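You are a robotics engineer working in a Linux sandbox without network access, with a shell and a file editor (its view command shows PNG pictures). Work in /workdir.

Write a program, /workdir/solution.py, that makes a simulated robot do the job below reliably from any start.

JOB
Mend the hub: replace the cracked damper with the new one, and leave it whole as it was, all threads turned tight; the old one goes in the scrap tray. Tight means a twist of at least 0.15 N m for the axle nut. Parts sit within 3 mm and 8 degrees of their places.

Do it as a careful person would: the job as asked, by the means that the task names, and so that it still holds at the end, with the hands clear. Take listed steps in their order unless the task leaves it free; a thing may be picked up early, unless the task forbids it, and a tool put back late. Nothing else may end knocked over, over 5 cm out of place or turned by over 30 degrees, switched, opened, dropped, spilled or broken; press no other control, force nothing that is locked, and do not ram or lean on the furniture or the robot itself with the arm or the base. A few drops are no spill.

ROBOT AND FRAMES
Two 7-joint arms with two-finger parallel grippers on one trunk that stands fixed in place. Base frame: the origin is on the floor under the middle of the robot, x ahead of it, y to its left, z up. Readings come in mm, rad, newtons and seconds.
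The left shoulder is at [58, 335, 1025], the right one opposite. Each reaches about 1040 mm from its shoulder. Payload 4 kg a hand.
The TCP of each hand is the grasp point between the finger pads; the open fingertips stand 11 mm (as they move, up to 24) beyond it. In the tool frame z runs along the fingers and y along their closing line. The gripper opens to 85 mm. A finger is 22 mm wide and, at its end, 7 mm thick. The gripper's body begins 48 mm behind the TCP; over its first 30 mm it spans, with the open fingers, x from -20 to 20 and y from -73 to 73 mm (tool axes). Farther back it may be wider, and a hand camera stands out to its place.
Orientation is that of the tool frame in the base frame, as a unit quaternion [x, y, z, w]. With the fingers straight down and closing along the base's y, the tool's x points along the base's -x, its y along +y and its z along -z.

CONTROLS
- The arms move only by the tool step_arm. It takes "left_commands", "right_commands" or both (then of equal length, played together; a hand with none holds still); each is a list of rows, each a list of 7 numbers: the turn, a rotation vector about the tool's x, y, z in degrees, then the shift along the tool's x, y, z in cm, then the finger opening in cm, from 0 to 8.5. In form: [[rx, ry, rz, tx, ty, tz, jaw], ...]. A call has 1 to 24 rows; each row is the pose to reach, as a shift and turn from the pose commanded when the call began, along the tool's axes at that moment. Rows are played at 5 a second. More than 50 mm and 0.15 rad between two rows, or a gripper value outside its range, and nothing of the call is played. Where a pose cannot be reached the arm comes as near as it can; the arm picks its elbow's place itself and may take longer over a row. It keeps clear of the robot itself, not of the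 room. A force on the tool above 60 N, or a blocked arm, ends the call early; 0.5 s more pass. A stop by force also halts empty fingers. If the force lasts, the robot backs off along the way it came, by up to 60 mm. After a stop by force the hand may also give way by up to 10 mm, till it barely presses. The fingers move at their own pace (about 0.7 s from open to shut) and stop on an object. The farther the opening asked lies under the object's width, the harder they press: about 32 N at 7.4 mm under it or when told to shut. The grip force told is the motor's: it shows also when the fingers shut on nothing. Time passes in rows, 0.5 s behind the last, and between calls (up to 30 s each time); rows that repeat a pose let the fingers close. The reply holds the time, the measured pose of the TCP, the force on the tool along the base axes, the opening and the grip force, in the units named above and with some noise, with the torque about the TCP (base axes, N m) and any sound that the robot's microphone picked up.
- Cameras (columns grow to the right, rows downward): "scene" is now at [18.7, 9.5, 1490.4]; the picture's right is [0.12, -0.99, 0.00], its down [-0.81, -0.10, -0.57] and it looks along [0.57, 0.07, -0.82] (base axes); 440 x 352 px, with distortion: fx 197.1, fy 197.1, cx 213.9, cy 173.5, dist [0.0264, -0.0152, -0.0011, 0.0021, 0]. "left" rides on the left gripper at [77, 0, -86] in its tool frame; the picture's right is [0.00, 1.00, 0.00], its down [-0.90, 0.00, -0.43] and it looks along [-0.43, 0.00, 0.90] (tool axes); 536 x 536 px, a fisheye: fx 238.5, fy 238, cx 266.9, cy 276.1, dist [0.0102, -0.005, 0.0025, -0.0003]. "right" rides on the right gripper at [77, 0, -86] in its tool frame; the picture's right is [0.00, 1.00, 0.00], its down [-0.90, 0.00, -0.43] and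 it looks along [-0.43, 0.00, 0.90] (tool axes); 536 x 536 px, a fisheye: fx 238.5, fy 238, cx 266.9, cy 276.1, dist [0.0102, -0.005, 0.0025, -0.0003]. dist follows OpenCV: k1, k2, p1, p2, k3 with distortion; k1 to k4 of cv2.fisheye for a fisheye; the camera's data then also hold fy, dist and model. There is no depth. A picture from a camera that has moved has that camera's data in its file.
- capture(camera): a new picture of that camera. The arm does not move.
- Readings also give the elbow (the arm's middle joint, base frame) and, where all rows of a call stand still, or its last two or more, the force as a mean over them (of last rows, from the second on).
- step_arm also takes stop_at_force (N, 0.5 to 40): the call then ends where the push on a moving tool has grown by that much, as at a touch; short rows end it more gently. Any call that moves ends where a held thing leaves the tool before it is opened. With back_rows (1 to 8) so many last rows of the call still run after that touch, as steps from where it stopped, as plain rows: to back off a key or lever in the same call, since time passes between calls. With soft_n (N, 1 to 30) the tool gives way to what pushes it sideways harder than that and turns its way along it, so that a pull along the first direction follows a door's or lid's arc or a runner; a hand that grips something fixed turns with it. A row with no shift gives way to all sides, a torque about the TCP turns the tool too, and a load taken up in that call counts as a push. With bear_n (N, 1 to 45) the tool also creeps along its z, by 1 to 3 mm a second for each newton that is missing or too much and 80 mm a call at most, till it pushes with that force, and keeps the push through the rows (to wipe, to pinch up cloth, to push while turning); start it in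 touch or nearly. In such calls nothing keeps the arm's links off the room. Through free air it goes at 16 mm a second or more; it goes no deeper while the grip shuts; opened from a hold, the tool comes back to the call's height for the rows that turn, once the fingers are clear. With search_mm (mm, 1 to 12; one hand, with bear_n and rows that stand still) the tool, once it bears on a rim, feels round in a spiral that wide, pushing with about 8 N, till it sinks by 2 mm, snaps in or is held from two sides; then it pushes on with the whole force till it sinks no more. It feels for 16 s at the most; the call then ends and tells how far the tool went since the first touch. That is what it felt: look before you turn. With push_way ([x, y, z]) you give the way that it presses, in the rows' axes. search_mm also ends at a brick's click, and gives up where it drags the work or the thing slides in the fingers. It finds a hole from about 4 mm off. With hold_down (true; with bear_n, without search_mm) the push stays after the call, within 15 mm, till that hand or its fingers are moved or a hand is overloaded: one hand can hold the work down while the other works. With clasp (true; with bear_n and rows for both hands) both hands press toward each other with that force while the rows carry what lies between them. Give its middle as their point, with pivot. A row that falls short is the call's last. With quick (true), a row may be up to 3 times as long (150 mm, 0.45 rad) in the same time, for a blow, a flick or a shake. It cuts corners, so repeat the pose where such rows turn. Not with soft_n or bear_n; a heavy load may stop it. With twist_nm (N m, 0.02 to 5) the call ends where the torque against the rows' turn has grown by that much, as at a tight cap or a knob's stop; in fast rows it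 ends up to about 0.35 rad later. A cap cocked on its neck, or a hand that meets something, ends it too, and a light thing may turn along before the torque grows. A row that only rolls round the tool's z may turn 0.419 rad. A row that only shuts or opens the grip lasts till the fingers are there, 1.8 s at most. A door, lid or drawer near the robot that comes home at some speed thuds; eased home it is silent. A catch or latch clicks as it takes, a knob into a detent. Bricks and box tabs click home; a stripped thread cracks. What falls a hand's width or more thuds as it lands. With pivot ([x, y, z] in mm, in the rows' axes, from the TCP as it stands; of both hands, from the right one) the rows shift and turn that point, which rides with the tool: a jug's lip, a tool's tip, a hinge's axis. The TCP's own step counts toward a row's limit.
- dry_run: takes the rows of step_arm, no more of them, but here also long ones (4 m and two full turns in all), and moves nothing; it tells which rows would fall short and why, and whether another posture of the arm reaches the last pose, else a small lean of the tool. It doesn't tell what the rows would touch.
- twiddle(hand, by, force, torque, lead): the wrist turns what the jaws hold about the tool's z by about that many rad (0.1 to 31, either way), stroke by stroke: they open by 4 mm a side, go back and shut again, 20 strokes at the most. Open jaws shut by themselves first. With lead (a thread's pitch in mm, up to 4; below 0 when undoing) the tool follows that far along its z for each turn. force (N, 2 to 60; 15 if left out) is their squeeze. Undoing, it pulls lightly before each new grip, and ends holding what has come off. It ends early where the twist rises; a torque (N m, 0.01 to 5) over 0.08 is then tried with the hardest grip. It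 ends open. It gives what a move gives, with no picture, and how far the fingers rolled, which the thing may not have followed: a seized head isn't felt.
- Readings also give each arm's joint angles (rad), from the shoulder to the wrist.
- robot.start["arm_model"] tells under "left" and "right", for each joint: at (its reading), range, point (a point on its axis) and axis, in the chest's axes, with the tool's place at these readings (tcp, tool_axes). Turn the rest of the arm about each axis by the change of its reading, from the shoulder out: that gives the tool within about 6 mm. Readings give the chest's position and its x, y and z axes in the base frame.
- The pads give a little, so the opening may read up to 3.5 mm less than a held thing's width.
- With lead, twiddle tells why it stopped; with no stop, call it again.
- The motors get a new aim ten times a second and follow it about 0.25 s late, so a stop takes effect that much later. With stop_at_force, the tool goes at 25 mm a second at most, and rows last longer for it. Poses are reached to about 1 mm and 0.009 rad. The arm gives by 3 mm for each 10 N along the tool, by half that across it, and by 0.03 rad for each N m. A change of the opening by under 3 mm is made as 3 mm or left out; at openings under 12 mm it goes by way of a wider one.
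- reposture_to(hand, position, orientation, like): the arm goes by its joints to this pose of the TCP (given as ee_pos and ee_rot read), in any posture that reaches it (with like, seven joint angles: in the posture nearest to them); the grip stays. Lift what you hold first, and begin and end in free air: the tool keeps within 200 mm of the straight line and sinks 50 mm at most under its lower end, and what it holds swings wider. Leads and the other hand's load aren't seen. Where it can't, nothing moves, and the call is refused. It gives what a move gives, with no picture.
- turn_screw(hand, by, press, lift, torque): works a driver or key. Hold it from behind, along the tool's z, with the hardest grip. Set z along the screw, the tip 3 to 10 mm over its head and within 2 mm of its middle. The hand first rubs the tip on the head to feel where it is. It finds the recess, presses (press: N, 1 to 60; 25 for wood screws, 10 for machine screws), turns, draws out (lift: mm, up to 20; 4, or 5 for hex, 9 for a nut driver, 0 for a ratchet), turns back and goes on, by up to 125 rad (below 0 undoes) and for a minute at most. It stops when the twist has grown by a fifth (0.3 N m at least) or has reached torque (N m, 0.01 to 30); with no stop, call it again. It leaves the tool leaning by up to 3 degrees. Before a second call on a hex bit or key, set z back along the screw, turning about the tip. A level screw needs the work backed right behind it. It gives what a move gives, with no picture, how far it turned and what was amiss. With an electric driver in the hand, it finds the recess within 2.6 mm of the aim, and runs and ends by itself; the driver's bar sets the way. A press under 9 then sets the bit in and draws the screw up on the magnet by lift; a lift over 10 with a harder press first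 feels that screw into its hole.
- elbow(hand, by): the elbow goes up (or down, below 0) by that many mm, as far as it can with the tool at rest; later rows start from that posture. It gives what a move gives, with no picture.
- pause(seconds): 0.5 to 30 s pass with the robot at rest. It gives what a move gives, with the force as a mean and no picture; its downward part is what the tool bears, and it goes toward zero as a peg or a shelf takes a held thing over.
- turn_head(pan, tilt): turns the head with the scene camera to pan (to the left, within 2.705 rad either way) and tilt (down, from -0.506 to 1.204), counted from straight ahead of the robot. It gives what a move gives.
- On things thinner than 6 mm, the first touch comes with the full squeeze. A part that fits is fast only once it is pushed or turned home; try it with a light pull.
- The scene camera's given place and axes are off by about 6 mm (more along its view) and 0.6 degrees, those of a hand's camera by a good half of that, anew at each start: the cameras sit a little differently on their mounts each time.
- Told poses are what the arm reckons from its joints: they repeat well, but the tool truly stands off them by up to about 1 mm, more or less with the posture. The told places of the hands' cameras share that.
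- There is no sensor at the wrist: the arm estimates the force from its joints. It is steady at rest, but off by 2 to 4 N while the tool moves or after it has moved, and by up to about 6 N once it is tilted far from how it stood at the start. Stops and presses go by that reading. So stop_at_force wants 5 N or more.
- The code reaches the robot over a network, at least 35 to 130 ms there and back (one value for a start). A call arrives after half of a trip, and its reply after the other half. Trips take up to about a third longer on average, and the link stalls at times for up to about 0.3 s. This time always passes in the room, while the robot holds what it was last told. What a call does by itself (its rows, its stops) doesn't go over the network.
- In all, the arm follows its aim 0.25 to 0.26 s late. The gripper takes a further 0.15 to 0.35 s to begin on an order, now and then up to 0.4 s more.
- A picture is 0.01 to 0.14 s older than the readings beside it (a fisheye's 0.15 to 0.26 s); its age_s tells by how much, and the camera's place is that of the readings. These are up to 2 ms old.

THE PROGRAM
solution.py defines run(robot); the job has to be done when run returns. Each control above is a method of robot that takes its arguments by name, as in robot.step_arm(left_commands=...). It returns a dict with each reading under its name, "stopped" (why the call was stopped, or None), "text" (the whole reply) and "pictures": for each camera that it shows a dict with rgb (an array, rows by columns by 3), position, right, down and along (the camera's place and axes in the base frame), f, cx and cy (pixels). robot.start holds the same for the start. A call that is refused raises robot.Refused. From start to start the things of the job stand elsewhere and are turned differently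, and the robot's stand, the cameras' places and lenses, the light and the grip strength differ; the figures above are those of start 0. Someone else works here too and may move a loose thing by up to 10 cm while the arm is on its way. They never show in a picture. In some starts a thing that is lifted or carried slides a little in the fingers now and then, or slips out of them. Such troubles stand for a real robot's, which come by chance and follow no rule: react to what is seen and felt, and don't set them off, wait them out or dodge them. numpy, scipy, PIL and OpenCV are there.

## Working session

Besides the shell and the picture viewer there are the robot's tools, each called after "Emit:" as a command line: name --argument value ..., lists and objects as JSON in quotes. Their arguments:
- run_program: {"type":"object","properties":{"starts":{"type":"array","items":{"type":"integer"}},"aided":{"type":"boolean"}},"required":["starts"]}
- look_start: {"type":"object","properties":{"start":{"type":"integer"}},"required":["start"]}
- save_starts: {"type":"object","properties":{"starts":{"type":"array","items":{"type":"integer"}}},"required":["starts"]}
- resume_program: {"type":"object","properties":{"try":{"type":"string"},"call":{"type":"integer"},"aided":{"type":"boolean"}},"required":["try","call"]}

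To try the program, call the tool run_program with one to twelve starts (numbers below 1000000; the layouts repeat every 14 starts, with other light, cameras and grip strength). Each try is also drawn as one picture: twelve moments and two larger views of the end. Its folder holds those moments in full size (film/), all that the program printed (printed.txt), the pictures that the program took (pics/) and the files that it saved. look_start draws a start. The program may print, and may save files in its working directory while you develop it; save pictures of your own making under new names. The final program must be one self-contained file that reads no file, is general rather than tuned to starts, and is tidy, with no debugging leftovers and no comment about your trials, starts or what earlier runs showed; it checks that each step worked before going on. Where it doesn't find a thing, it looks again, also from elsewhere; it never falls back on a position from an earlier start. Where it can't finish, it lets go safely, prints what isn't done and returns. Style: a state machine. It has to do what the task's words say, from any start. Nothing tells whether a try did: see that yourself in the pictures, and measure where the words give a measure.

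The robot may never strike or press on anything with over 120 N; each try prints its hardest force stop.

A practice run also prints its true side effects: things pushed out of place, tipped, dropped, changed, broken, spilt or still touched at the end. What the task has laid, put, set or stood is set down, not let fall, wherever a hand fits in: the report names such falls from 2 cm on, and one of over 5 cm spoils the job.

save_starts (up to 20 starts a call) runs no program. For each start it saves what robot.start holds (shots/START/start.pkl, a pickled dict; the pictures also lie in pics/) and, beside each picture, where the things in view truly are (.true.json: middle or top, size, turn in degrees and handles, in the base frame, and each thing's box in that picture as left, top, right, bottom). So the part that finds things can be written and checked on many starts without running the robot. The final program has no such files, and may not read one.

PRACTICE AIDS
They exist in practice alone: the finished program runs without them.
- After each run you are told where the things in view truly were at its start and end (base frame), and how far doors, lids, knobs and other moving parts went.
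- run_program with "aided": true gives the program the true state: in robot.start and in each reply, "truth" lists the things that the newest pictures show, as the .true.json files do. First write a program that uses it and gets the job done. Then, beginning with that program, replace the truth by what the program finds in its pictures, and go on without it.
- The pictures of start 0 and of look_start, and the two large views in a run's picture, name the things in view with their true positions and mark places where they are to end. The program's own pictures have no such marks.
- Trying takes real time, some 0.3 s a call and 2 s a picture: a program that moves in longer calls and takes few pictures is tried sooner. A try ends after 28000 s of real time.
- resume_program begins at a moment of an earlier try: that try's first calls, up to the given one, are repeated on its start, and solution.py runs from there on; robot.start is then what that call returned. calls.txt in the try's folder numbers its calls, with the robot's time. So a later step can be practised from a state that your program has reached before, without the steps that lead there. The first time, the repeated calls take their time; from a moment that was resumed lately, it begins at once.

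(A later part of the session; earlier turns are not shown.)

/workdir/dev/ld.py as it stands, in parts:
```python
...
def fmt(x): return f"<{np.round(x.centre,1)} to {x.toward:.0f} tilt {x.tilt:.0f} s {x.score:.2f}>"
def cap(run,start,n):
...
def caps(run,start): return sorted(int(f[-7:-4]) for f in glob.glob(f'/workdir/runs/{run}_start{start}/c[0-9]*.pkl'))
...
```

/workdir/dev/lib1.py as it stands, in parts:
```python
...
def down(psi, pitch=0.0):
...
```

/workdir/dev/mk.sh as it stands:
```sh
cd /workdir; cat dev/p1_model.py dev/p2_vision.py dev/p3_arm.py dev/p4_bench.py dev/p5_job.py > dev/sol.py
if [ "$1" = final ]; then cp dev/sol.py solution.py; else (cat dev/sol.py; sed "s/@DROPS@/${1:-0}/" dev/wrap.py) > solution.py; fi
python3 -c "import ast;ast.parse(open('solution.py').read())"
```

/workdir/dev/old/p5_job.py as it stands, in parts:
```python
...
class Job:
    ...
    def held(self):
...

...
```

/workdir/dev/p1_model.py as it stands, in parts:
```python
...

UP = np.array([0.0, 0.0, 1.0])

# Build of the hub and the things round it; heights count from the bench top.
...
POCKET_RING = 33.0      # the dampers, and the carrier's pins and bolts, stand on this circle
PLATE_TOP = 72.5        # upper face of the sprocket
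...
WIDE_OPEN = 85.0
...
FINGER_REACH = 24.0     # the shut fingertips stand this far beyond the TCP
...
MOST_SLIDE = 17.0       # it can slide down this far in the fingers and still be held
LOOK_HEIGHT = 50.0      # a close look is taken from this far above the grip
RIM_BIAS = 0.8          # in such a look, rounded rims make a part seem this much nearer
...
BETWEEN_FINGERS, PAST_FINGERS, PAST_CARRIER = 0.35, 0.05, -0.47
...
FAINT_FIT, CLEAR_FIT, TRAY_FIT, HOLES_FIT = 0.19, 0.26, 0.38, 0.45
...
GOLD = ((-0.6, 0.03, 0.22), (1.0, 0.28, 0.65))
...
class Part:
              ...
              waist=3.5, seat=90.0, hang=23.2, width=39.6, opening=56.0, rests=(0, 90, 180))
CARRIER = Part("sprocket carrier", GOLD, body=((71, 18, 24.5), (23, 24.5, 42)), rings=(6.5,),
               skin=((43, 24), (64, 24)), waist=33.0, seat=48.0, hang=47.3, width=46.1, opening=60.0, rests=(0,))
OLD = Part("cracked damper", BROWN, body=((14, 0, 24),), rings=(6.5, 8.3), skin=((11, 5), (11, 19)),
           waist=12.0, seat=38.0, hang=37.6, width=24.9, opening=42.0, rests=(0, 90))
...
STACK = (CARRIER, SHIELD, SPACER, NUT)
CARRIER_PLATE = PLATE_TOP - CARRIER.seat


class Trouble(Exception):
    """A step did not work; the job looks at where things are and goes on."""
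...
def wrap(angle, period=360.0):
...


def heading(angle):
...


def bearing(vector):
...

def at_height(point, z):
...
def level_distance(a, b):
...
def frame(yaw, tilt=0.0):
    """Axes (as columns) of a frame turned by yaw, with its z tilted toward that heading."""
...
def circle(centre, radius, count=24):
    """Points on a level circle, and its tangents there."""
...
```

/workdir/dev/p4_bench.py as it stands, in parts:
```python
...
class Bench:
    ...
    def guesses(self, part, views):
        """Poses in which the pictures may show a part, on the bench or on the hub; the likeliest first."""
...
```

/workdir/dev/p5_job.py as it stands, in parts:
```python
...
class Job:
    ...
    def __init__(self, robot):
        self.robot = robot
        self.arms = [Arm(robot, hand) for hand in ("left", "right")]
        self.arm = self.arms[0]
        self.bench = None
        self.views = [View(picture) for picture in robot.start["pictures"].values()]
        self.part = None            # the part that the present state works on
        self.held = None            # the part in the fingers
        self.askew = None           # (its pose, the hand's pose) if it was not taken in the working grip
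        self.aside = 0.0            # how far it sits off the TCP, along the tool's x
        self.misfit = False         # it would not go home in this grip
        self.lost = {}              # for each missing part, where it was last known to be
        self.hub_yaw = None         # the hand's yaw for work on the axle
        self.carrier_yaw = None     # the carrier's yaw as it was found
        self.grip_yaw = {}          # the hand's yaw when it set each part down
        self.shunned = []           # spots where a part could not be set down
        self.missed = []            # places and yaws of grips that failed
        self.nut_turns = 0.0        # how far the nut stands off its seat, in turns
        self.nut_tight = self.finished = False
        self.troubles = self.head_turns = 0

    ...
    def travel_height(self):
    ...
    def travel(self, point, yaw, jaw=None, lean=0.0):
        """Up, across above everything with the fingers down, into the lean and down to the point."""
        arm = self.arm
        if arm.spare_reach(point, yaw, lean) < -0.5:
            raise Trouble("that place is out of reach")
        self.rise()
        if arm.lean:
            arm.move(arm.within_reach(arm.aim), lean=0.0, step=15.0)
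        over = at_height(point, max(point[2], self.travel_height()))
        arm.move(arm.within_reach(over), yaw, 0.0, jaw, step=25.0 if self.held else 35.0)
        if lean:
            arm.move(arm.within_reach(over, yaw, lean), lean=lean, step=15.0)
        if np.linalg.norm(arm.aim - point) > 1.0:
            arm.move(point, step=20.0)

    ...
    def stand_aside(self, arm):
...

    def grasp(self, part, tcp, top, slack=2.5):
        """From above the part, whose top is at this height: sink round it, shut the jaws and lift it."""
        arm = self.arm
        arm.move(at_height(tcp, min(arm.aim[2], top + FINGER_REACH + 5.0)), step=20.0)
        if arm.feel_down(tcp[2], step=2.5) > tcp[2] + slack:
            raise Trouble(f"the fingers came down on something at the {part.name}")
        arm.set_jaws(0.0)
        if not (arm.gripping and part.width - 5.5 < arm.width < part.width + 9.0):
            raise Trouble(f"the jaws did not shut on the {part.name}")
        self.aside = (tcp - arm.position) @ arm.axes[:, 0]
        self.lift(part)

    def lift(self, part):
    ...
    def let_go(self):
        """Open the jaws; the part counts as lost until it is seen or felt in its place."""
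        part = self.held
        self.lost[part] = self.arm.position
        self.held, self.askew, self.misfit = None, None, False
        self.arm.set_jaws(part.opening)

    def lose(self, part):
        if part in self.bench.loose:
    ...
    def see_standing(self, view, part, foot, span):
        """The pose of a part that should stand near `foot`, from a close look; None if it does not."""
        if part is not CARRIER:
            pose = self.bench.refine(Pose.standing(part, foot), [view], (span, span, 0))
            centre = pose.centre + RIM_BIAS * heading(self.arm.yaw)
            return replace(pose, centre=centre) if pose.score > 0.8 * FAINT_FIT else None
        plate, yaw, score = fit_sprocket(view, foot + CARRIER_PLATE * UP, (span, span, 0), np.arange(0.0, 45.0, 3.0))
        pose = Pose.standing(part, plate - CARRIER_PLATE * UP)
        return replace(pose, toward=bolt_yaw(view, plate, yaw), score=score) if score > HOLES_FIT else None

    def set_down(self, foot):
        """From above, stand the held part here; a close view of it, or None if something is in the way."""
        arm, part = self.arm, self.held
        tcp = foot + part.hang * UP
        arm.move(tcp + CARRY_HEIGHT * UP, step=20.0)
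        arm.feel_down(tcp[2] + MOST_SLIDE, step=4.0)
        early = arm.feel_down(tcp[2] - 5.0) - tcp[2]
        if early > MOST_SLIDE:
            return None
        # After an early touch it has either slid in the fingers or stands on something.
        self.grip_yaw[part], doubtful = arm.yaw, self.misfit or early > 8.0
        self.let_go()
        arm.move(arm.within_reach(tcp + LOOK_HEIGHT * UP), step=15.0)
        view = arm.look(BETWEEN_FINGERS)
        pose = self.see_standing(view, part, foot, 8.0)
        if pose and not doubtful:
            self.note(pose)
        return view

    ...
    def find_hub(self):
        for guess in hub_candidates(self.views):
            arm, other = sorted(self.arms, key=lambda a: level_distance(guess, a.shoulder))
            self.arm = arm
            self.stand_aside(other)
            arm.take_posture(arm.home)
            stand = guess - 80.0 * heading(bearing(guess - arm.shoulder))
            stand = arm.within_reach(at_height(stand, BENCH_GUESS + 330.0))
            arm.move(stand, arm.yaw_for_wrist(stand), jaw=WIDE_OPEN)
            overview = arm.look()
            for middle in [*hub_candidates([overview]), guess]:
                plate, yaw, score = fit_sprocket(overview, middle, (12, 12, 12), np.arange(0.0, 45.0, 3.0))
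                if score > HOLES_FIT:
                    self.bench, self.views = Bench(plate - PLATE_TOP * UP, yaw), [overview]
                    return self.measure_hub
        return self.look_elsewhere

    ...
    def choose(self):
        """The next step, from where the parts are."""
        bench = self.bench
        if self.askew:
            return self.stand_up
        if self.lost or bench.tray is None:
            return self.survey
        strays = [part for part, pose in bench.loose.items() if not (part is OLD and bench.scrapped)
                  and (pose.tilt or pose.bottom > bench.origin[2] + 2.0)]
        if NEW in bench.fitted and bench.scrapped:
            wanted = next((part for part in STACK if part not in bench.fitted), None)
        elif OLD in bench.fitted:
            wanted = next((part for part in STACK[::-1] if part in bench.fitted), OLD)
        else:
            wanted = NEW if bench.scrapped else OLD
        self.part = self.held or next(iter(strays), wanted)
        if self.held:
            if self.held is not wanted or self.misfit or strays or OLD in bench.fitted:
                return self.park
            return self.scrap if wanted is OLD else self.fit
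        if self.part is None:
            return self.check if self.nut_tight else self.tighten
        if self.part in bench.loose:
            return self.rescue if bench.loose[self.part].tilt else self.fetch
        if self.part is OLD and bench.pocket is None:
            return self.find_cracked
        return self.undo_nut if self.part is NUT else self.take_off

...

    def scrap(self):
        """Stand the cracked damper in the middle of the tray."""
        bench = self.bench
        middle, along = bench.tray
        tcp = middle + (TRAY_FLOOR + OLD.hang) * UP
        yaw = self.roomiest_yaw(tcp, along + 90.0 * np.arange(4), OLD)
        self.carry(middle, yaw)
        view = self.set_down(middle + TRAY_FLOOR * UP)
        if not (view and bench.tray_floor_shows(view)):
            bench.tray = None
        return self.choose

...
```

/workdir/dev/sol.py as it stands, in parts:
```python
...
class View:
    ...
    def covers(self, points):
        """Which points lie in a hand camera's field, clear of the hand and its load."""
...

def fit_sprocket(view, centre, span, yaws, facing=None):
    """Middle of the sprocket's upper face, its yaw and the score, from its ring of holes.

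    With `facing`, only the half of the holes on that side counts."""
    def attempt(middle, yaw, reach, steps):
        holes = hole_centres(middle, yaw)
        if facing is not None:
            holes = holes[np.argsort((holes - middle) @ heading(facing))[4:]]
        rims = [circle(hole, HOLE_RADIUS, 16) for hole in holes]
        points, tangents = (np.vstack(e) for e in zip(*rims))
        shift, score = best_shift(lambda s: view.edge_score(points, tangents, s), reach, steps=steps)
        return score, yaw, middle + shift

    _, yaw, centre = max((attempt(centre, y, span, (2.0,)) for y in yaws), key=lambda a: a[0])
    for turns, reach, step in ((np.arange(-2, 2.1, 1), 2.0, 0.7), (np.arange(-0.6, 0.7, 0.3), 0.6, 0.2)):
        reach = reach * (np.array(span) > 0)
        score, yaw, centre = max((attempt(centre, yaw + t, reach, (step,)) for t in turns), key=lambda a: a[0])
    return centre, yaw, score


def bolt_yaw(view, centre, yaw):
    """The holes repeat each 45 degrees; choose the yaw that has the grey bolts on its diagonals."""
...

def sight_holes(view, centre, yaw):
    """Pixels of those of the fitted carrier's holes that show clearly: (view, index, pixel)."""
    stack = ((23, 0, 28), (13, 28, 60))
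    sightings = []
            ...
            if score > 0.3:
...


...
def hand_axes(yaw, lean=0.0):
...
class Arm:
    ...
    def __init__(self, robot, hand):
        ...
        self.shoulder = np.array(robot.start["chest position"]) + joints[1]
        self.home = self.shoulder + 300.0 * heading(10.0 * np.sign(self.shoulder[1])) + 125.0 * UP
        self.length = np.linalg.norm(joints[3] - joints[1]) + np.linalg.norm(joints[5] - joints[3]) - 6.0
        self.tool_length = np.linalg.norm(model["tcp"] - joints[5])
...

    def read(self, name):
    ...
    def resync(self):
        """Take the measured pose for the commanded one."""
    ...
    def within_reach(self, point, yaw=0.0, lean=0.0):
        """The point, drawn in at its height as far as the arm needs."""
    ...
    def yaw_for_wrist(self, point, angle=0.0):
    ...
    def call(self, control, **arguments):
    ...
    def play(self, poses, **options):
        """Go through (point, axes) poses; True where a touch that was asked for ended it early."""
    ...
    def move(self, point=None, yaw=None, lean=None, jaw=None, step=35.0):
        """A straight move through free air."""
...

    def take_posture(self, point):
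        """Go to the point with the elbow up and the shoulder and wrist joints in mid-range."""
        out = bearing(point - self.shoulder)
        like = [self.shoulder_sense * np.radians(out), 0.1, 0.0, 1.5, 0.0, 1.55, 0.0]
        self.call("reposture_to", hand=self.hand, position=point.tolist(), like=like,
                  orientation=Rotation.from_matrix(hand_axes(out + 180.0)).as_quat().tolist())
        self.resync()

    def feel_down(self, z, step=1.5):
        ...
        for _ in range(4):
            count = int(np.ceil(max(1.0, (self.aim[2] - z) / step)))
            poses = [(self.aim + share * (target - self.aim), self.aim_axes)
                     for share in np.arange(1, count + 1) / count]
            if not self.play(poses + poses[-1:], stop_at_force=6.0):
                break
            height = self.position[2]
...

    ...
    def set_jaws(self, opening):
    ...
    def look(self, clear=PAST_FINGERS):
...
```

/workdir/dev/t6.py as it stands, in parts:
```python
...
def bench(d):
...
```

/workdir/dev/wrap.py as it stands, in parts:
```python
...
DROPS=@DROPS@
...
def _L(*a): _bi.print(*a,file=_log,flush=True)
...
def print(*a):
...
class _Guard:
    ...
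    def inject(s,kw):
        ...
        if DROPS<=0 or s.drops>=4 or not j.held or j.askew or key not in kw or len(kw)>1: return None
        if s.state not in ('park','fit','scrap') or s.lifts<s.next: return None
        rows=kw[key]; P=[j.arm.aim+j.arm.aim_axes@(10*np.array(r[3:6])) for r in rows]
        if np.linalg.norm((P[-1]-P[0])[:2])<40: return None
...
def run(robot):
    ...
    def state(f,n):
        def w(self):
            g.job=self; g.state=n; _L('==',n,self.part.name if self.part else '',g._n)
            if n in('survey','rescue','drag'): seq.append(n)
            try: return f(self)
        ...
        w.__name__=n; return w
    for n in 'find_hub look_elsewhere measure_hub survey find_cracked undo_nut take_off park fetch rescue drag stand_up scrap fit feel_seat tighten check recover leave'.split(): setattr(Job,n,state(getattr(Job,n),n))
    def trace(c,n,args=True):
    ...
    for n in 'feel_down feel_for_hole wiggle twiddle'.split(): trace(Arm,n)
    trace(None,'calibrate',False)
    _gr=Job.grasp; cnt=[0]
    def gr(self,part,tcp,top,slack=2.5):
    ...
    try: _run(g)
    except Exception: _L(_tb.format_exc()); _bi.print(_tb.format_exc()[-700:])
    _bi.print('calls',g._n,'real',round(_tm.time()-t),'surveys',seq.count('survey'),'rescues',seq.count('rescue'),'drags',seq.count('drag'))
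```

```bash
cd /workdir; cp -r dev /tmp/dev_before_flip; python3 - <<'E'
def sub(p,old,new):
    s=open(p).read(); assert s.count(old)==1,(p,old); open(p,'w').write(s.replace(old,new))
P1,P2,P3,P4,P5=[f'dev/{n}.py' for n in('p1_model','p2_vision','p3_arm','p4_bench','p5_job')]
sub(P1,"""CARRIER = Part("sprocket carrier", GOLD, body=((71, 18, 24.5), (23, 24.5, 42)), rings=(6.5,),
               skin=((43, 24), (64, 24)), waist=33.0, seat=48.0, hang=47.3, width=46.1, opening=60.0, rests=(0,))
""","""CARRIER = Part("sprocket carrier", GOLD, body=((46, 18, 22), (71, 22, 24.5), (23, 24.5, 42)), rings=(6.5,),
               skin=((49, 23), (64, 23)), waist=33.0, seat=48.0, hang=47.3, width=46.1, opening=60.0, rests=(0, 180))
UPTURNED = replace(CARRIER, hang=41.0, width=75.0, opening=WIDE_OPEN)     # its grip by two opposite pins
""")
sub(P1,"CARRIER_PLATE = PLATE_TOP - CARRIER.seat\n","""CARRIER_PLATE = PLATE_TOP - CARRIER.seat    # the upper face of its sprocket, over its foot
UPTURNED_PLATE = CARRIER.height - CARRIER.body[1][1]
FLANGE_RADIUS, PIN_RADIUS = CARRIER.body[0][0], 4.5
""")
sub(P2,'''def sight_holes(''','''def pin_yaw(view, centre, yaw):
    """The same for an upturned carrier, whose pins stand out from its plain flange."""
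    def sharpness(y):
        pins = centre + 10 * UP + POCKET_RING * heading(y + 45.0 + 90.0 * np.arange(4))
        return np.mean([view.sharpness(circle(pin, PIN_RADIUS, 12)[0]) for pin in pins])
    return max((yaw, yaw + 45.0), key=sharpness)


def sight_holes(''')
E
sh dev/mk.sh; cat > /tmp/g.py <<'E'
import sys; sys.path.insert(0,'/workdir/dev')
from ld import *
ns=[n for n in caps('033',335) if n>83]
c=np.array([706,-238.5,760.0])
for i in range(0,min(len(ns),36),3):
    cs=[cap('033',335,n) for n in ns[i:i+3]]; b=cs[0][1]; vs=[x[0] for x in cs]; t=time.time()
    g=b.guesses(CARRIER,vs); print(ns[i],[fmt(x) for x in g[:2]],round(time.time()-t,1),[round(pin_yaw(v,c,30.3)) for v in vs if v.covers(c[None])[0]])
E
python3 /tmp/g.py
```

```text
85 ['<[ 706.6 -213.3  748.8] to 0 tilt 180 s 0.17>', '<[ 671.4 -153.4  781.8] to 102 tilt 128 s 0.16>'] 8.4 []
91 ['<[ 705.9 -239.3  748.8] to 0 tilt 180 s 0.38>', '<[ 713.9 -216.5  772.8] to 0 tilt 0 s 0.22>'] 4.7 [75]
97 ['<[ 705.9 -239.3  748.8] to 0 tilt 180 s 0.35>', '<[ 715.4 -225.6  748.8] to 0 tilt 180 s 0.18>'] 4.6 [75, 75, 75]
103 ['<[ 706.4 -239.3  748.8] to 0 tilt 180 s 0.34>', '<[657.   31.6 778.3] to -85 tilt 141 s 0.16>'] 3.1 [75, 75, 75]
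109 ['<[ 707.4 -238.8  748.8] to 0 tilt 180 s 0.35>', '<[588.5  -2.9 857.3] to -115 tilt 133 s 0.16>'] 2.9 [75, 75]
115 ['<[ 706.9 -238.8  748.8] to 0 tilt 180 s 0.33>', '<[ 715.9 -226.6  748.8] to 0 tilt 180 s 0.18>'] 3.2 [75, 75, 75]
121 [] 7.3 []
127 ['<[601.5  16.6 829.8] to 123 tilt 113 s 0.17>'] 3.6 []
133 [] 6.9 []
139 ['<[ 705.4 -238.8  748.8] to 0 tilt 180 s 0.37>'] 4.8 [75, 75]
145 ['<[ 705.9 -238.8  748.8] to 0 tilt 180 s 0.36>', '<[ 714.9 -226.6  748.8] to 0 tilt 180 s 0.19>'] 4.2 [75, 75, 75]
151 ['<[ 704.9 -238.8  748.8] to 0 tilt 180 s 0.36>'] 3.0 [75, 75, 75]
```

```bash
cd /workdir; python3 - <<'E'
def sub(p,old,new):
    s=open(p).read(); assert s.count(old)==1,(p,old); open(p,'w').write(s.replace(old,new))
P1,P2,P3,P4,P5=[f'dev/{n}.py' for n in('p1_model','p2_vision','p3_arm','p4_bench','p5_job')]
sub(P1,"UP = np.array([0.0, 0.0, 1.0])\n","AHEAD, LEFT, UP = np.eye(3)\n")
sub(P1,"LOOK_HEIGHT = 50.0 ","LEVEL_POSTURE = (0.0, 0.6, 0.0, 2.1, 1.6, -1.4, 1.0)    # of an arm that points across the chest, with room to roll\nLOOK_HEIGHT = 50.0 ")
sub(P3,"""        self.home = self.shoulder + 300.0 * heading(10.0 * np.sign(self.shoulder[1])) + 125.0 * UP
""","""        self.outward = LEFT * np.sign(self.shoulder[1])
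        self.home = self.shoulder + 295.0 * AHEAD + 50.0 * self.outward + 125.0 * UP
        self.meeting = self.shoulder + 340.0 * AHEAD - 155.0 * self.outward + 125.0 * UP
""")
sub(P3,'''    def take_posture(self, point):
        """Go to the point with the elbow up and the shoulder and wrist joints in mid-range."""
        out = bearing(point - self.shoulder)
        like = [self.shoulder_sense * np.radians(out), 0.1, 0.0, 1.5, 0.0, 1.55, 0.0]
        self.call("reposture_to", hand=self.hand, position=point.tolist(), like=like,
                  orientation=Rotation.from_matrix(hand_axes(out + 180.0)).as_quat().tolist())
        self.resync()
''','''    def shift(self, way, step, **options):
        """A straight move that keeps the hand's axes, whatever they are."""
        count = int(np.ceil(max(1.0, np.linalg.norm(way) / step)))
        poses = [(self.aim + share * way, self.aim_axes) for share in np.arange(1, count + 1) / count]
        return self.play(poses + poses[-1:], **options)

    def reposture(self, point, axes, like):
        self.call("reposture_to", hand=self.hand, position=point.tolist(), like=list(like),
                  orientation=Rotation.from_matrix(axes).as_quat().tolist())
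        self.resync()

    def go_home(self):
        """With the fingers and the elbow as they are for work, and the shoulder and wrist in mid-range."""
        out = bearing(self.home - self.shoulder)
        like = (self.shoulder_sense * np.radians(out), 0.1, 0.0, 1.5, 0.0, 1.55, 0.0)
        self.reposture(self.home, hand_axes(out + 180.0), like)
''')
sub(P3,'''            count = int(np.ceil(max(1.0, (self.aim[2] - z) / step)))
            poses = [(self.aim + share * (target - self.aim), self.aim_axes)
                     for share in np.arange(1, count + 1) / count]
            if not self.play(poses + poses[-1:], stop_at_force=6.0):
''','''            if not self.shift(target - self.aim, step, stop_at_force=6.0):
''')
sub(P5,"arm.take_posture(arm.home)","arm.go_home()")
sub(P5,"""        self.arm = self.arms[0]
""","""        self.arm, self.helper = self.arms
""")
sub(P5,"""            arm, other = sorted(self.arms, key=lambda a: level_distance(guess, a.shoulder))
            self.arm = arm
            self.stand_aside(other)
""","""            self.arm, self.helper = sorted(self.arms, key=lambda a: level_distance(guess, a.shoulder))
            arm = self.arm
            self.stand_aside(self.helper)
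""")
sub(P5,"""        self.misfit = False         # it would not go home in this grip
""","""        self.misfit = False         # it would not go home in this grip
        self.helping = False        # the other hand is out to turn the carrier over
""")
sub(P5,"""        if arm.lean:
            self.travel(arm.within_reach(at_height(point, self.travel_height())), yaw)
""","""        if arm.lean or arm.aim[2] > self.travel_height() + 50.0:
            self.travel(arm.within_reach(at_height(point, self.travel_height())), yaw)
""")
sub(P5,'''    def grasp(self, part, tcp, top, slack=2.5):
        """From above the part, whose top is at this height: sink round it, shut the jaws and lift it."""
''','''    def grasp(self, part, tcp, top, slack=2.5):
        self.shut_on(part, tcp, top, slack)
        self.lift(part)

    def shut_on(self, part, tcp, top, slack=2.5):
        """From above the part, whose top is at this height: sink round it and shut the jaws."""
''')
sub(P5,"""        self.aside = (tcp - arm.position) @ arm.axes[:, 0]
        self.lift(part)
""","""        self.aside = (tcp - arm.position) @ arm.axes[:, 0]
""")
sub(P5,"""        self.arm.set_jaws(part.opening)

    def lose(""","""        self.arm.set_jaws(max(part.opening, self.arm.width + 10.0))

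    def lose(""")
sub(P5,"""            return self.rescue if bench.loose[self.part].tilt else self.fetch
""","""            tilt = bench.loose[self.part].tilt
            return self.take_by_pins if self.part is CARRIER and tilt > 135.0 else self.rescue if tilt else self.fetch
""")
sub(P5,'''    def scrap(self):
''','''    def take_by_pins(self):
        """Pick up a carrier that lies upside down."""
        arm, pose = self.arm, self.bench.loose[CARRIER]
        tcp = at_height(pose.centre, pose.bottom + UPTURNED.hang)
        self.travel(arm.within_reach(tcp + LOOK_HEIGHT * UP), arm.yaw_for_wrist(tcp), UPTURNED.opening)
        view = arm.look(BETWEEN_FINGERS)
        plate, yaw, score = fit_sprocket(view, at_height(tcp, pose.bottom + UPTURNED_PLATE), (12, 12, 0))
        if score < HOLES_FIT:
            raise Trouble("the upturned carrier does not show")
        arm.move(yaw=arm.yaw + wrap(pin_yaw(view, plate, yaw) + 45.0 - arm.yaw, 90.0))
        self.shut_on(UPTURNED, at_height(plate, tcp[2]), pose.bottom + CARRIER.height)
        self.misfit = True
        self.lift(CARRIER)
        return self.hand_over

    def hand_over(self):
        """In front of the chest, the other hand takes the carrier by its rim and rolls it over."""
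        arm, helper = self.arm, self.helper
        axes = np.column_stack([AHEAD, np.cross(arm.outward, AHEAD), arm.outward])
        rim = arm.meeting - (FLANGE_RADIUS + 3.0 + FINGER_REACH) * arm.outward
        helper.set_jaws(50.0)
        helper.reposture(rim - STAND_OFF * arm.outward, axes, LEVEL_POSTURE)
        self.helping = True
        self.travel(arm.meeting + (UPTURNED.hang - UPTURNED_PLATE + 1.0) * UP, bearing(-arm.outward))
        helper.aim_axes = axes
        helper.shift(rim - helper.position, step=15.0)
        helper.set_jaws(0.0)
        pulled = helper.shift(-8.0 * arm.outward, step=1.0, stop_at_force=6.0)
        helper.resync()
        if not pulled:
            raise Trouble("the other hand did not get hold of the carrier")
        self.let_go()
        arm.move(arm.meeting + TURNING_ROOM * UP, step=15.0)
        helper.play([(rim, axes @ frame(angle * axes[2, 1])) for angle in np.linspace(0.0, 180.0, 24)])
        return self.take_back

    def take_back(self):
        """Take the carrier from the other hand in the working grip, if it is still there."""
        arm = self.arm
        arm.move(arm.meeting + TURNING_ROOM * UP, bearing(-arm.outward), jaw=CARRIER.opening)
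        view = arm.look(BETWEEN_FINGERS)
        plate, yaw, score = fit_sprocket(view, arm.meeting, (24, 24, 8))
        if score > HOLES_FIT:
            tcp = plate + (CARRIER.hang - CARRIER_PLATE + 2.0) * UP
            arm.move(yaw=min(bolt_yaw(view, plate, yaw) + 90.0 * np.arange(4), key=lambda y: abs(wrap(y - arm.yaw))))
            self.shut_on(CARRIER, tcp, plate[2] - CARRIER_PLATE + CARRIER.height)
            self.held, self.misfit = CARRIER, True
            del self.lost[CARRIER]
        return self.dismiss_helper

    def dismiss_helper(self):
        helper = self.helper
        helper.set_jaws(30.0)
        outward = self.arm.outward
        helper.shift(((self.arm.meeting - helper.aim) @ outward - CARRIER.radius - STAND_OFF) * outward, step=25.0)
        helper.go_home()
        self.helping = False
        return self.choose

    def scrap(self):
''')
sub(P5,"""            self.let_go()
        if not self.held and self.part:
""","""            self.let_go()
        if self.helping:
            return self.dismiss_helper if self.held else self.take_back
        if not self.held and self.part:
""")
sub(P1,"LOOK_HEIGHT = 50.0 ","STAND_OFF = 200.0       # it waits this far from the carrier that it is to turn over,\nTURNING_ROOM = 110.0    # while the working hand then waits this far above it\nLOOK_HEIGHT = 50.0 ")
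sub(P2,"def fit_sprocket(view, centre, span, yaws, facing=None):","def fit_sprocket(view, centre, span, yaws=range(0, 45, 3), facing=None):")
sub(P5,"(span, span, 0), np.arange(0.0, 45.0, 3.0))","(span, span, 0))")
sub(P5,"(12, 12, 12), np.arange(0.0, 45.0, 3.0))","(12, 12, 12))")
# wrapper: carrier-only drops near the axle
sub('dev/wrap.py',"        if s.state not in ('park','fit','scrap') or s.lifts<s.next: return None\n","""        if DROPS>=90:
            if j.held is not CARRIER or s.drops or s.state!='park': return None
            rows=kw[key]; P=[j.arm.aim+j.arm.aim_axes@(10*np.array(r[3:6])) for r in rows]
            if np.linalg.norm((P[-1]-P[0])[:2])<40: return None
            off=s.rng.uniform(6,60); f=off/np.linalg.norm((P[-1]-P[0])[:2]); row=[0,0,0,*(j.arm.aim_axes.T@at_height((P[-1]-P[0])*f,0)/10).tolist(),0]
            s.drops+=1; _L('INJECT',j.held.name,round(off)); _bi.print('inject',round(off))
            return {key:[[x/2 for x in row],row,row,row,row[:6]+[6.5]]}
        if s.state not in ('park','fit','scrap') or s.lifts<s.next: return None
""")
sub('dev/wrap.py',"stand_up scrap","stand_up take_by_pins hand_over take_back dismiss_helper scrap")
sub('dev/wrap.py',"if n in('survey','rescue','drag'): seq.append(n)","if n in('survey','rescue','drag','hand_over'): seq.append(n)\n            if DROPS>=90 and n=='find_cracked': raise SystemExit('reached find_cracked')")
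sub('dev/wrap.py',"    except Exception: _L(_tb.format_exc()); _bi.print(_tb.format_exc()[-700:])","    except SystemExit as e: _bi.print(e)\n    except Exception: _L(_tb.format_exc()); _bi.print(_tb.format_exc()[-700:])")
sub('dev/wrap.py',"'drags',seq.count('drag'))","'drags',seq.count('drag'),'flips',seq.count('hand_over'))")
sub('dev/wrap.py',"    trace(None,'calibrate',False)\n","    trace(None,'calibrate',False); trace(None,'fit_sprocket',False)\n")
E
sh dev/mk.sh 90
```

```text
(no output)
```

Emit:
run_program --starts '[0,2,4,5,11,13]' --aided true

```text
start 0: the program ran to its end; ended at 500 s after 147 calls; force stops 0; side effects: rh carrier on the floor; pressed on wallx+ with the arm or base; picture: runs/035_start0/film.png
truly, at the start (base frame, mm): damper middle [526.0, 91.0, 752.0], turned -132.0 degrees; sprocket carrier middle [627.0, -12.0, 809.0], turned -45.0 degrees; dust shield middle [627.0, -12.0, 835.0], turned -45.0 degrees; axle spacer middle [627.0, -12.0, 850.0], turned -45.0 degrees; axle nut middle [627.0, -12.0, 866.0], turned -45.0 degrees; scrap tray top [497.0, -68.0, 744.0], turned 79.0 degrees; scrap tray middle [497.0, -68.0, 753.0], turned 79.0 degrees
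truly, at the end (base frame, mm): damper middle [660.0, -12.0, 790.0], turned -45.0 degrees; damper middle [627.0, 21.0, 790.0], turned -45.0 degrees; damper middle [526.0, 91.0, 752.0], turned -132.0 degrees; damper middle [627.0, -45.0, 790.0], turned -45.0 degrees; sprocket carrier middle [-662.0, -825.0, 21.0], turned 152.0 degrees; dust shield middle [458.0, 57.0, 745.0], turned -45.0 degrees; axle spacer middle [409.0, -22.0, 749.0], turned -45.0 degrees; axle nut middle [696.0, -117.0, 747.0], turned -119.0 degrees; cracked damper middle [594.0, -12.0, 790.0], turned -45.0 degrees; scrap tray top [497.0, -68.0, 744.0], turned 79.0 degrees; scrap tray middle [497.0, -68.0, 753.0], turned 79.0 degrees
inject 58
dismiss_helper: stopped in row 5 (left hand): the arm was blocked
dismiss_helper: stopped in row 2 (left hand): the arm was blocked (upper arm on something outside)
dismiss_helper: stopped in row 2 (left hand): the arm was blocked
dismiss_helper: stopped in row 2 (left hand): the arm was blocked (upper arm on something outside)
take_back: stopped in row 2 (left hand): the arm was blocked (upper arm on something outside)
leaving: stopped in row 2 (left hand): the arm was blocked (upper arm on something outside)
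Not done: the new damper is not fitted; the sprocket carrier is not fitted; the dust shield is not f
calls 147 real 264 surveys 1 rescues 0 drags 0 flips 1

start 2: the program ran to its end; ended at 583 s after 162 calls; force stops 0; side effects: rh carrier on the floor; picture: runs/035_start2/film.png
truly, at the start (base frame, mm): damper middle [600.0, -24.0, 752.0], turned 86.0 degrees; sprocket carrier middle [663.0, 94.0, 809.0], turned -45.0 degrees; dust shield middle [663.0, 94.0, 835.0], turned -45.0 degrees; axle spacer middle [663.0, 94.0, 850.0], turned -45.0 degrees; axle nut middle [663.0, 94.0, 866.0], turned -45.0 degrees; scrap tray top [516.0, 58.0, 744.0], turned 133.0 degrees; scrap tray middle [516.0, 58.0, 753.0], turned 133.0 degrees
truly, at the end (base frame, mm): damper middle [696.0, 94.0, 790.0], turned -45.0 degrees; damper middle [663.0, 127.0, 790.0], turned -45.0 degrees; damper middle [600.0, -24.0, 752.0], turned 86.0 degrees; damper middle [663.0, 61.0, 790.0], turned -45.0 degrees; sprocket carrier middle [493.0, 348.0, 21.0], turned 92.0 degrees; dust shield middle [671.0, -36.0, 745.0], turned -75.0 degrees; axle spacer middle [567.0, -83.0, 749.0], turned -45.0 degrees; axle nut middle [635.0, -88.0, 747.0], turned 146.0 degrees; cracked damper middle [630.0, 94.0, 790.0], turned -45.0 degrees; scrap tray top [516.0, 58.0, 744.0], turned 133.0 degrees
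inject 32
survey: not found: sprocket carrier
Not done: the new damper is not fitted; the sprocket carrier is not fitted; the dust shield is not f
calls 162 real 335 surveys 2 rescues 0 drags 0 flips 0

start 4: the program ran to its end; ended at 752 s after 285 calls; force stops 0; side effects: rh shield is still touched; picture: runs/035_start4/film.png
truly, at the start (base frame, mm): damper middle [500.0, -110.0, 752.0], turned -64.0 degrees; sprocket carrier middle [592.0, -48.0, 809.0], turned -45.0 degrees; dust shield middle [592.0, -48.0, 835.0], turned -45.0 degrees; axle nut middle [592.0, -48.0, 866.0], turned -45.0 degrees; scrap tray top [455.0, -6.0, 744.0], turned 45.0 degrees; scrap tray middle [455.0, -6.0, 753.0], turned 45.0 degrees; leaflet middle [740.0, 84.0, 873.0], turned -46.0 degrees
truly, at the end (base frame, mm): damper middle [625.0, -48.0, 790.0], turned -45.0 degrees; damper middle [592.0, -15.0, 790.0], turned -45.0 degrees; damper middle [498.0, -112.0, 752.0], turned -64.0 degrees; damper middle [592.0, -80.0, 790.0], turned -47.0 degrees; sprocket carrier middle [466.0, -221.0, 761.0], turned -95.0 degrees; dust shield middle [107.0, 12.0, 145.0], turned -18.0 degrees; axle spacer middle [656.0, -156.0, 749.0], turned -120.0 degrees; axle nut middle [539.0, 66.0, 747.0], turned 0.0 degrees; cracked damper middle [559.0, -47.0, 790.0], turned -45.0 degrees; scrap tray top [455.0, -6.0, 744.0], turned 45.0 degrees
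inject 11
survey: not found: dust shield
Not done: the new damper is not fitted; the sprocket carrier is not fitted; the dust shield is not f
calls 285 real 447 surveys 2 rescues 0 drags 0 flips 0

start 5: the program ran to its end; ended at 636 s after 184 calls; force stops 0; side effects: rh carrier on the floor; picture: runs/035_start5/film.png
truly, at the start (base frame, mm): damper middle [520.0, -24.0, 752.0], turned 35.0 degrees; sprocket carrier middle [627.0, -83.0, 809.0], turned -45.0 degrees; dust shield middle [627.0, -83.0, 835.0], turned -45.0 degrees; axle nut middle [627.0, -83.0, 866.0], turned -45.0 degrees; scrap tray top [690.0, -221.0, 744.0], turned -127.0 degrees
truly, at the end (base frame, mm): damper middle [660.0, -83.0, 790.0], turned -45.0 degrees; damper middle [627.0, -50.0, 790.0], turned -45.0 degrees; damper middle [520.0, -24.0, 752.0], turned 35.0 degrees; damper middle [627.0, -116.0, 790.0], turned -45.0 degrees; sprocket carrier middle [297.0, -412.0, 21.0], turned -130.0 degrees; dust shield middle [599.0, -298.0, 745.0], turned -90.0 degrees; axle spacer middle [568.0, 31.0, 749.0], turned 0.0 degrees; axle nut middle [578.0, -200.0, 747.0], turned -180.0 degrees; cracked damper middle [594.0, -83.0, 790.0], turned -45.0 degrees; scrap tray top [690.0, -221.0, 744.0], turned -127.0 degrees
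inject 26
survey: not found: sprocket carrier
Not done: the new damper is not fitted; the sprocket carrier is not fitted; the dust shield is not f
calls 184 real 369 surveys 2 rescues 0 drags 0 flips 0

start 11: the program ran to its end; ended at 522 s after 147 calls; force stops 0; side effects: none; picture: runs/035_start11/film.png
truly, at the start (base frame, mm): damper middle [468.0, 411.0, 752.0], turned 50.0 degrees; sprocket carrier middle [452.0, 585.0, 809.0], turned 0.0 degrees; dust shield middle [452.0, 585.0, 835.0], turned 0.0 degrees; axle spacer middle [452.0, 585.0, 850.0], turned 0.0 degrees; axle nut middle [452.0, 585.0, 866.0], turned 0.0 degrees; scrap tray top [326.0, 495.0, 744.0], turned 15.0 degrees; scrap tray middle [326.0, 495.0, 753.0], turned 15.0 degrees; leaflet middle [473.0, 794.0, 873.0], turned 0.0 degrees
truly, at the end (base frame, mm): damper middle [475.0, 608.0, 790.0], turned 0.0 degrees; damper middle [429.0, 608.0, 790.0], turned 0.0 degrees; damper middle [468.0, 411.0, 752.0], turned 50.0 degrees; damper middle [475.0, 562.0, 790.0], turned 0.0 degrees; sprocket carrier middle [571.0, 456.0, 761.0], turned 0.0 degrees; dust shield middle [392.0, 402.0, 745.0], turned -60.0 degrees; axle spacer middle [576.0, 619.0, 749.0], turned -45.0 degrees; axle nut middle [330.0, 607.0, 747.0], turned 60.0 degrees; cracked damper middle [429.0, 562.0, 790.0], turned 0.0 degrees; scrap tray top [326.0, 495.0, 744.0], turned 15.0 degrees; scrap tray middle [326.0, 495.0, 753.0], turned 15.0 degrees; red tape measure middle [745.0, 717.0, 749.0], turned 25.0 degrees; leaflet middle [473.0, 794.0, 873.0], turned 0.0 degrees; blue t-shirt middle [967.0, 580.0, 765.0], its own corners (two of the hem, then the upper outer ends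) [[952.0, 542.0, 742.0], [1001.0, 583.0, 779.0], [1074.0, 602.0, 758.0], [862.0, 528.0, 741.0]], the middle of its top edge [1020.0, 700.0, 745.0], 22% lying open
inject 47
reached find_cracked
calls 147 real 272 surveys 2 rescues 0 drags 0 flips 1

start 13: the program ran to its end; ended at 476 s after 131 calls; force stops 0; side effects: pressed on wallx+ with the arm or base; picture: runs/035_start13/film.png
truly, at the start (base frame, mm): damper middle [487.0, -214.0, 752.0], turned 45.0 degrees; sprocket carrier middle [556.0, -12.0, 809.0], turned -45.0 degrees; dust shield middle [556.0, -12.0, 835.0], turned -45.0 degrees; axle spacer middle [556.0, -12.0, 850.0], turned -45.0 degrees; axle nut middle [556.0, -12.0, 866.0], turned -45.0 degrees; scrap tray top [400.0, -19.0, 744.0], turned 121.0 degrees; leaflet middle [698.0, 117.0, 873.0], turned -43.0 degrees; scrap tray middle [400.0, -19.0, 753.0], turned 121.0 degrees
truly, at the end (base frame, mm): damper middle [589.0, -12.0, 790.0], turned -45.0 degrees; damper middle [556.0, 21.0, 790.0], turned -45.0 degrees; damper middle [487.0, -214.0, 752.0], turned 45.0 degrees; damper middle [556.0, -45.0, 790.0], turned -45.0 degrees; sprocket carrier middle [574.0, -173.0, 761.0], turned -135.0 degrees; dust shield middle [670.0, -85.0, 745.0], turned -90.0 degrees; axle spacer middle [472.0, -107.0, 749.0], turned -75.0 degrees; axle nut middle [484.0, 91.0, 747.0], turned 15.0 degrees; cracked damper middle [523.0, -12.0, 790.0], turned -45.0 degrees; scrap tray top [400.0, -19.0, 744.0], turned 121.0 degrees; scrap tray middle [400.0, -19.0, 753.0], turned 121.0 degrees; leaflet middle [698.0, 117.0, 873.0], turned -43.0 degrees; red tape measure middle [857.0, -126.0, 749.0], turned -20.0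 degrees; blue t-shirt middle [917.0, -380.0, 765.0], its own corners (two of the hem, then the upper outer ends) [[880.0, -396.0, 742.0], [943.0, -402.0, 779.0], [1008.0, -440.0, 758.0], [806.0, -342.0, 741.0]], the middle of its top edge [1039.0, -333.0, 745.0], 22% lying open
inject 48
hand_over: stopped in row 3 (left hand): the arm was blocked (upper arm on something outside)
dismiss_helper: stopped in row 3 (left hand): the arm was blocked (upper arm on something outside)
dismiss_helper: stopped in row 2 (left hand): the arm was blocked (upper arm on something outside)
leaving: stopped in row 2 (left hand): the arm was blocked (upper arm on something outside)
Not done: the new damper is not fitted; the sprocket carrier is not fitted; the dust shield is not f
calls 131 real 249 surveys 1 rescues 0 drags 0 flips 1
```

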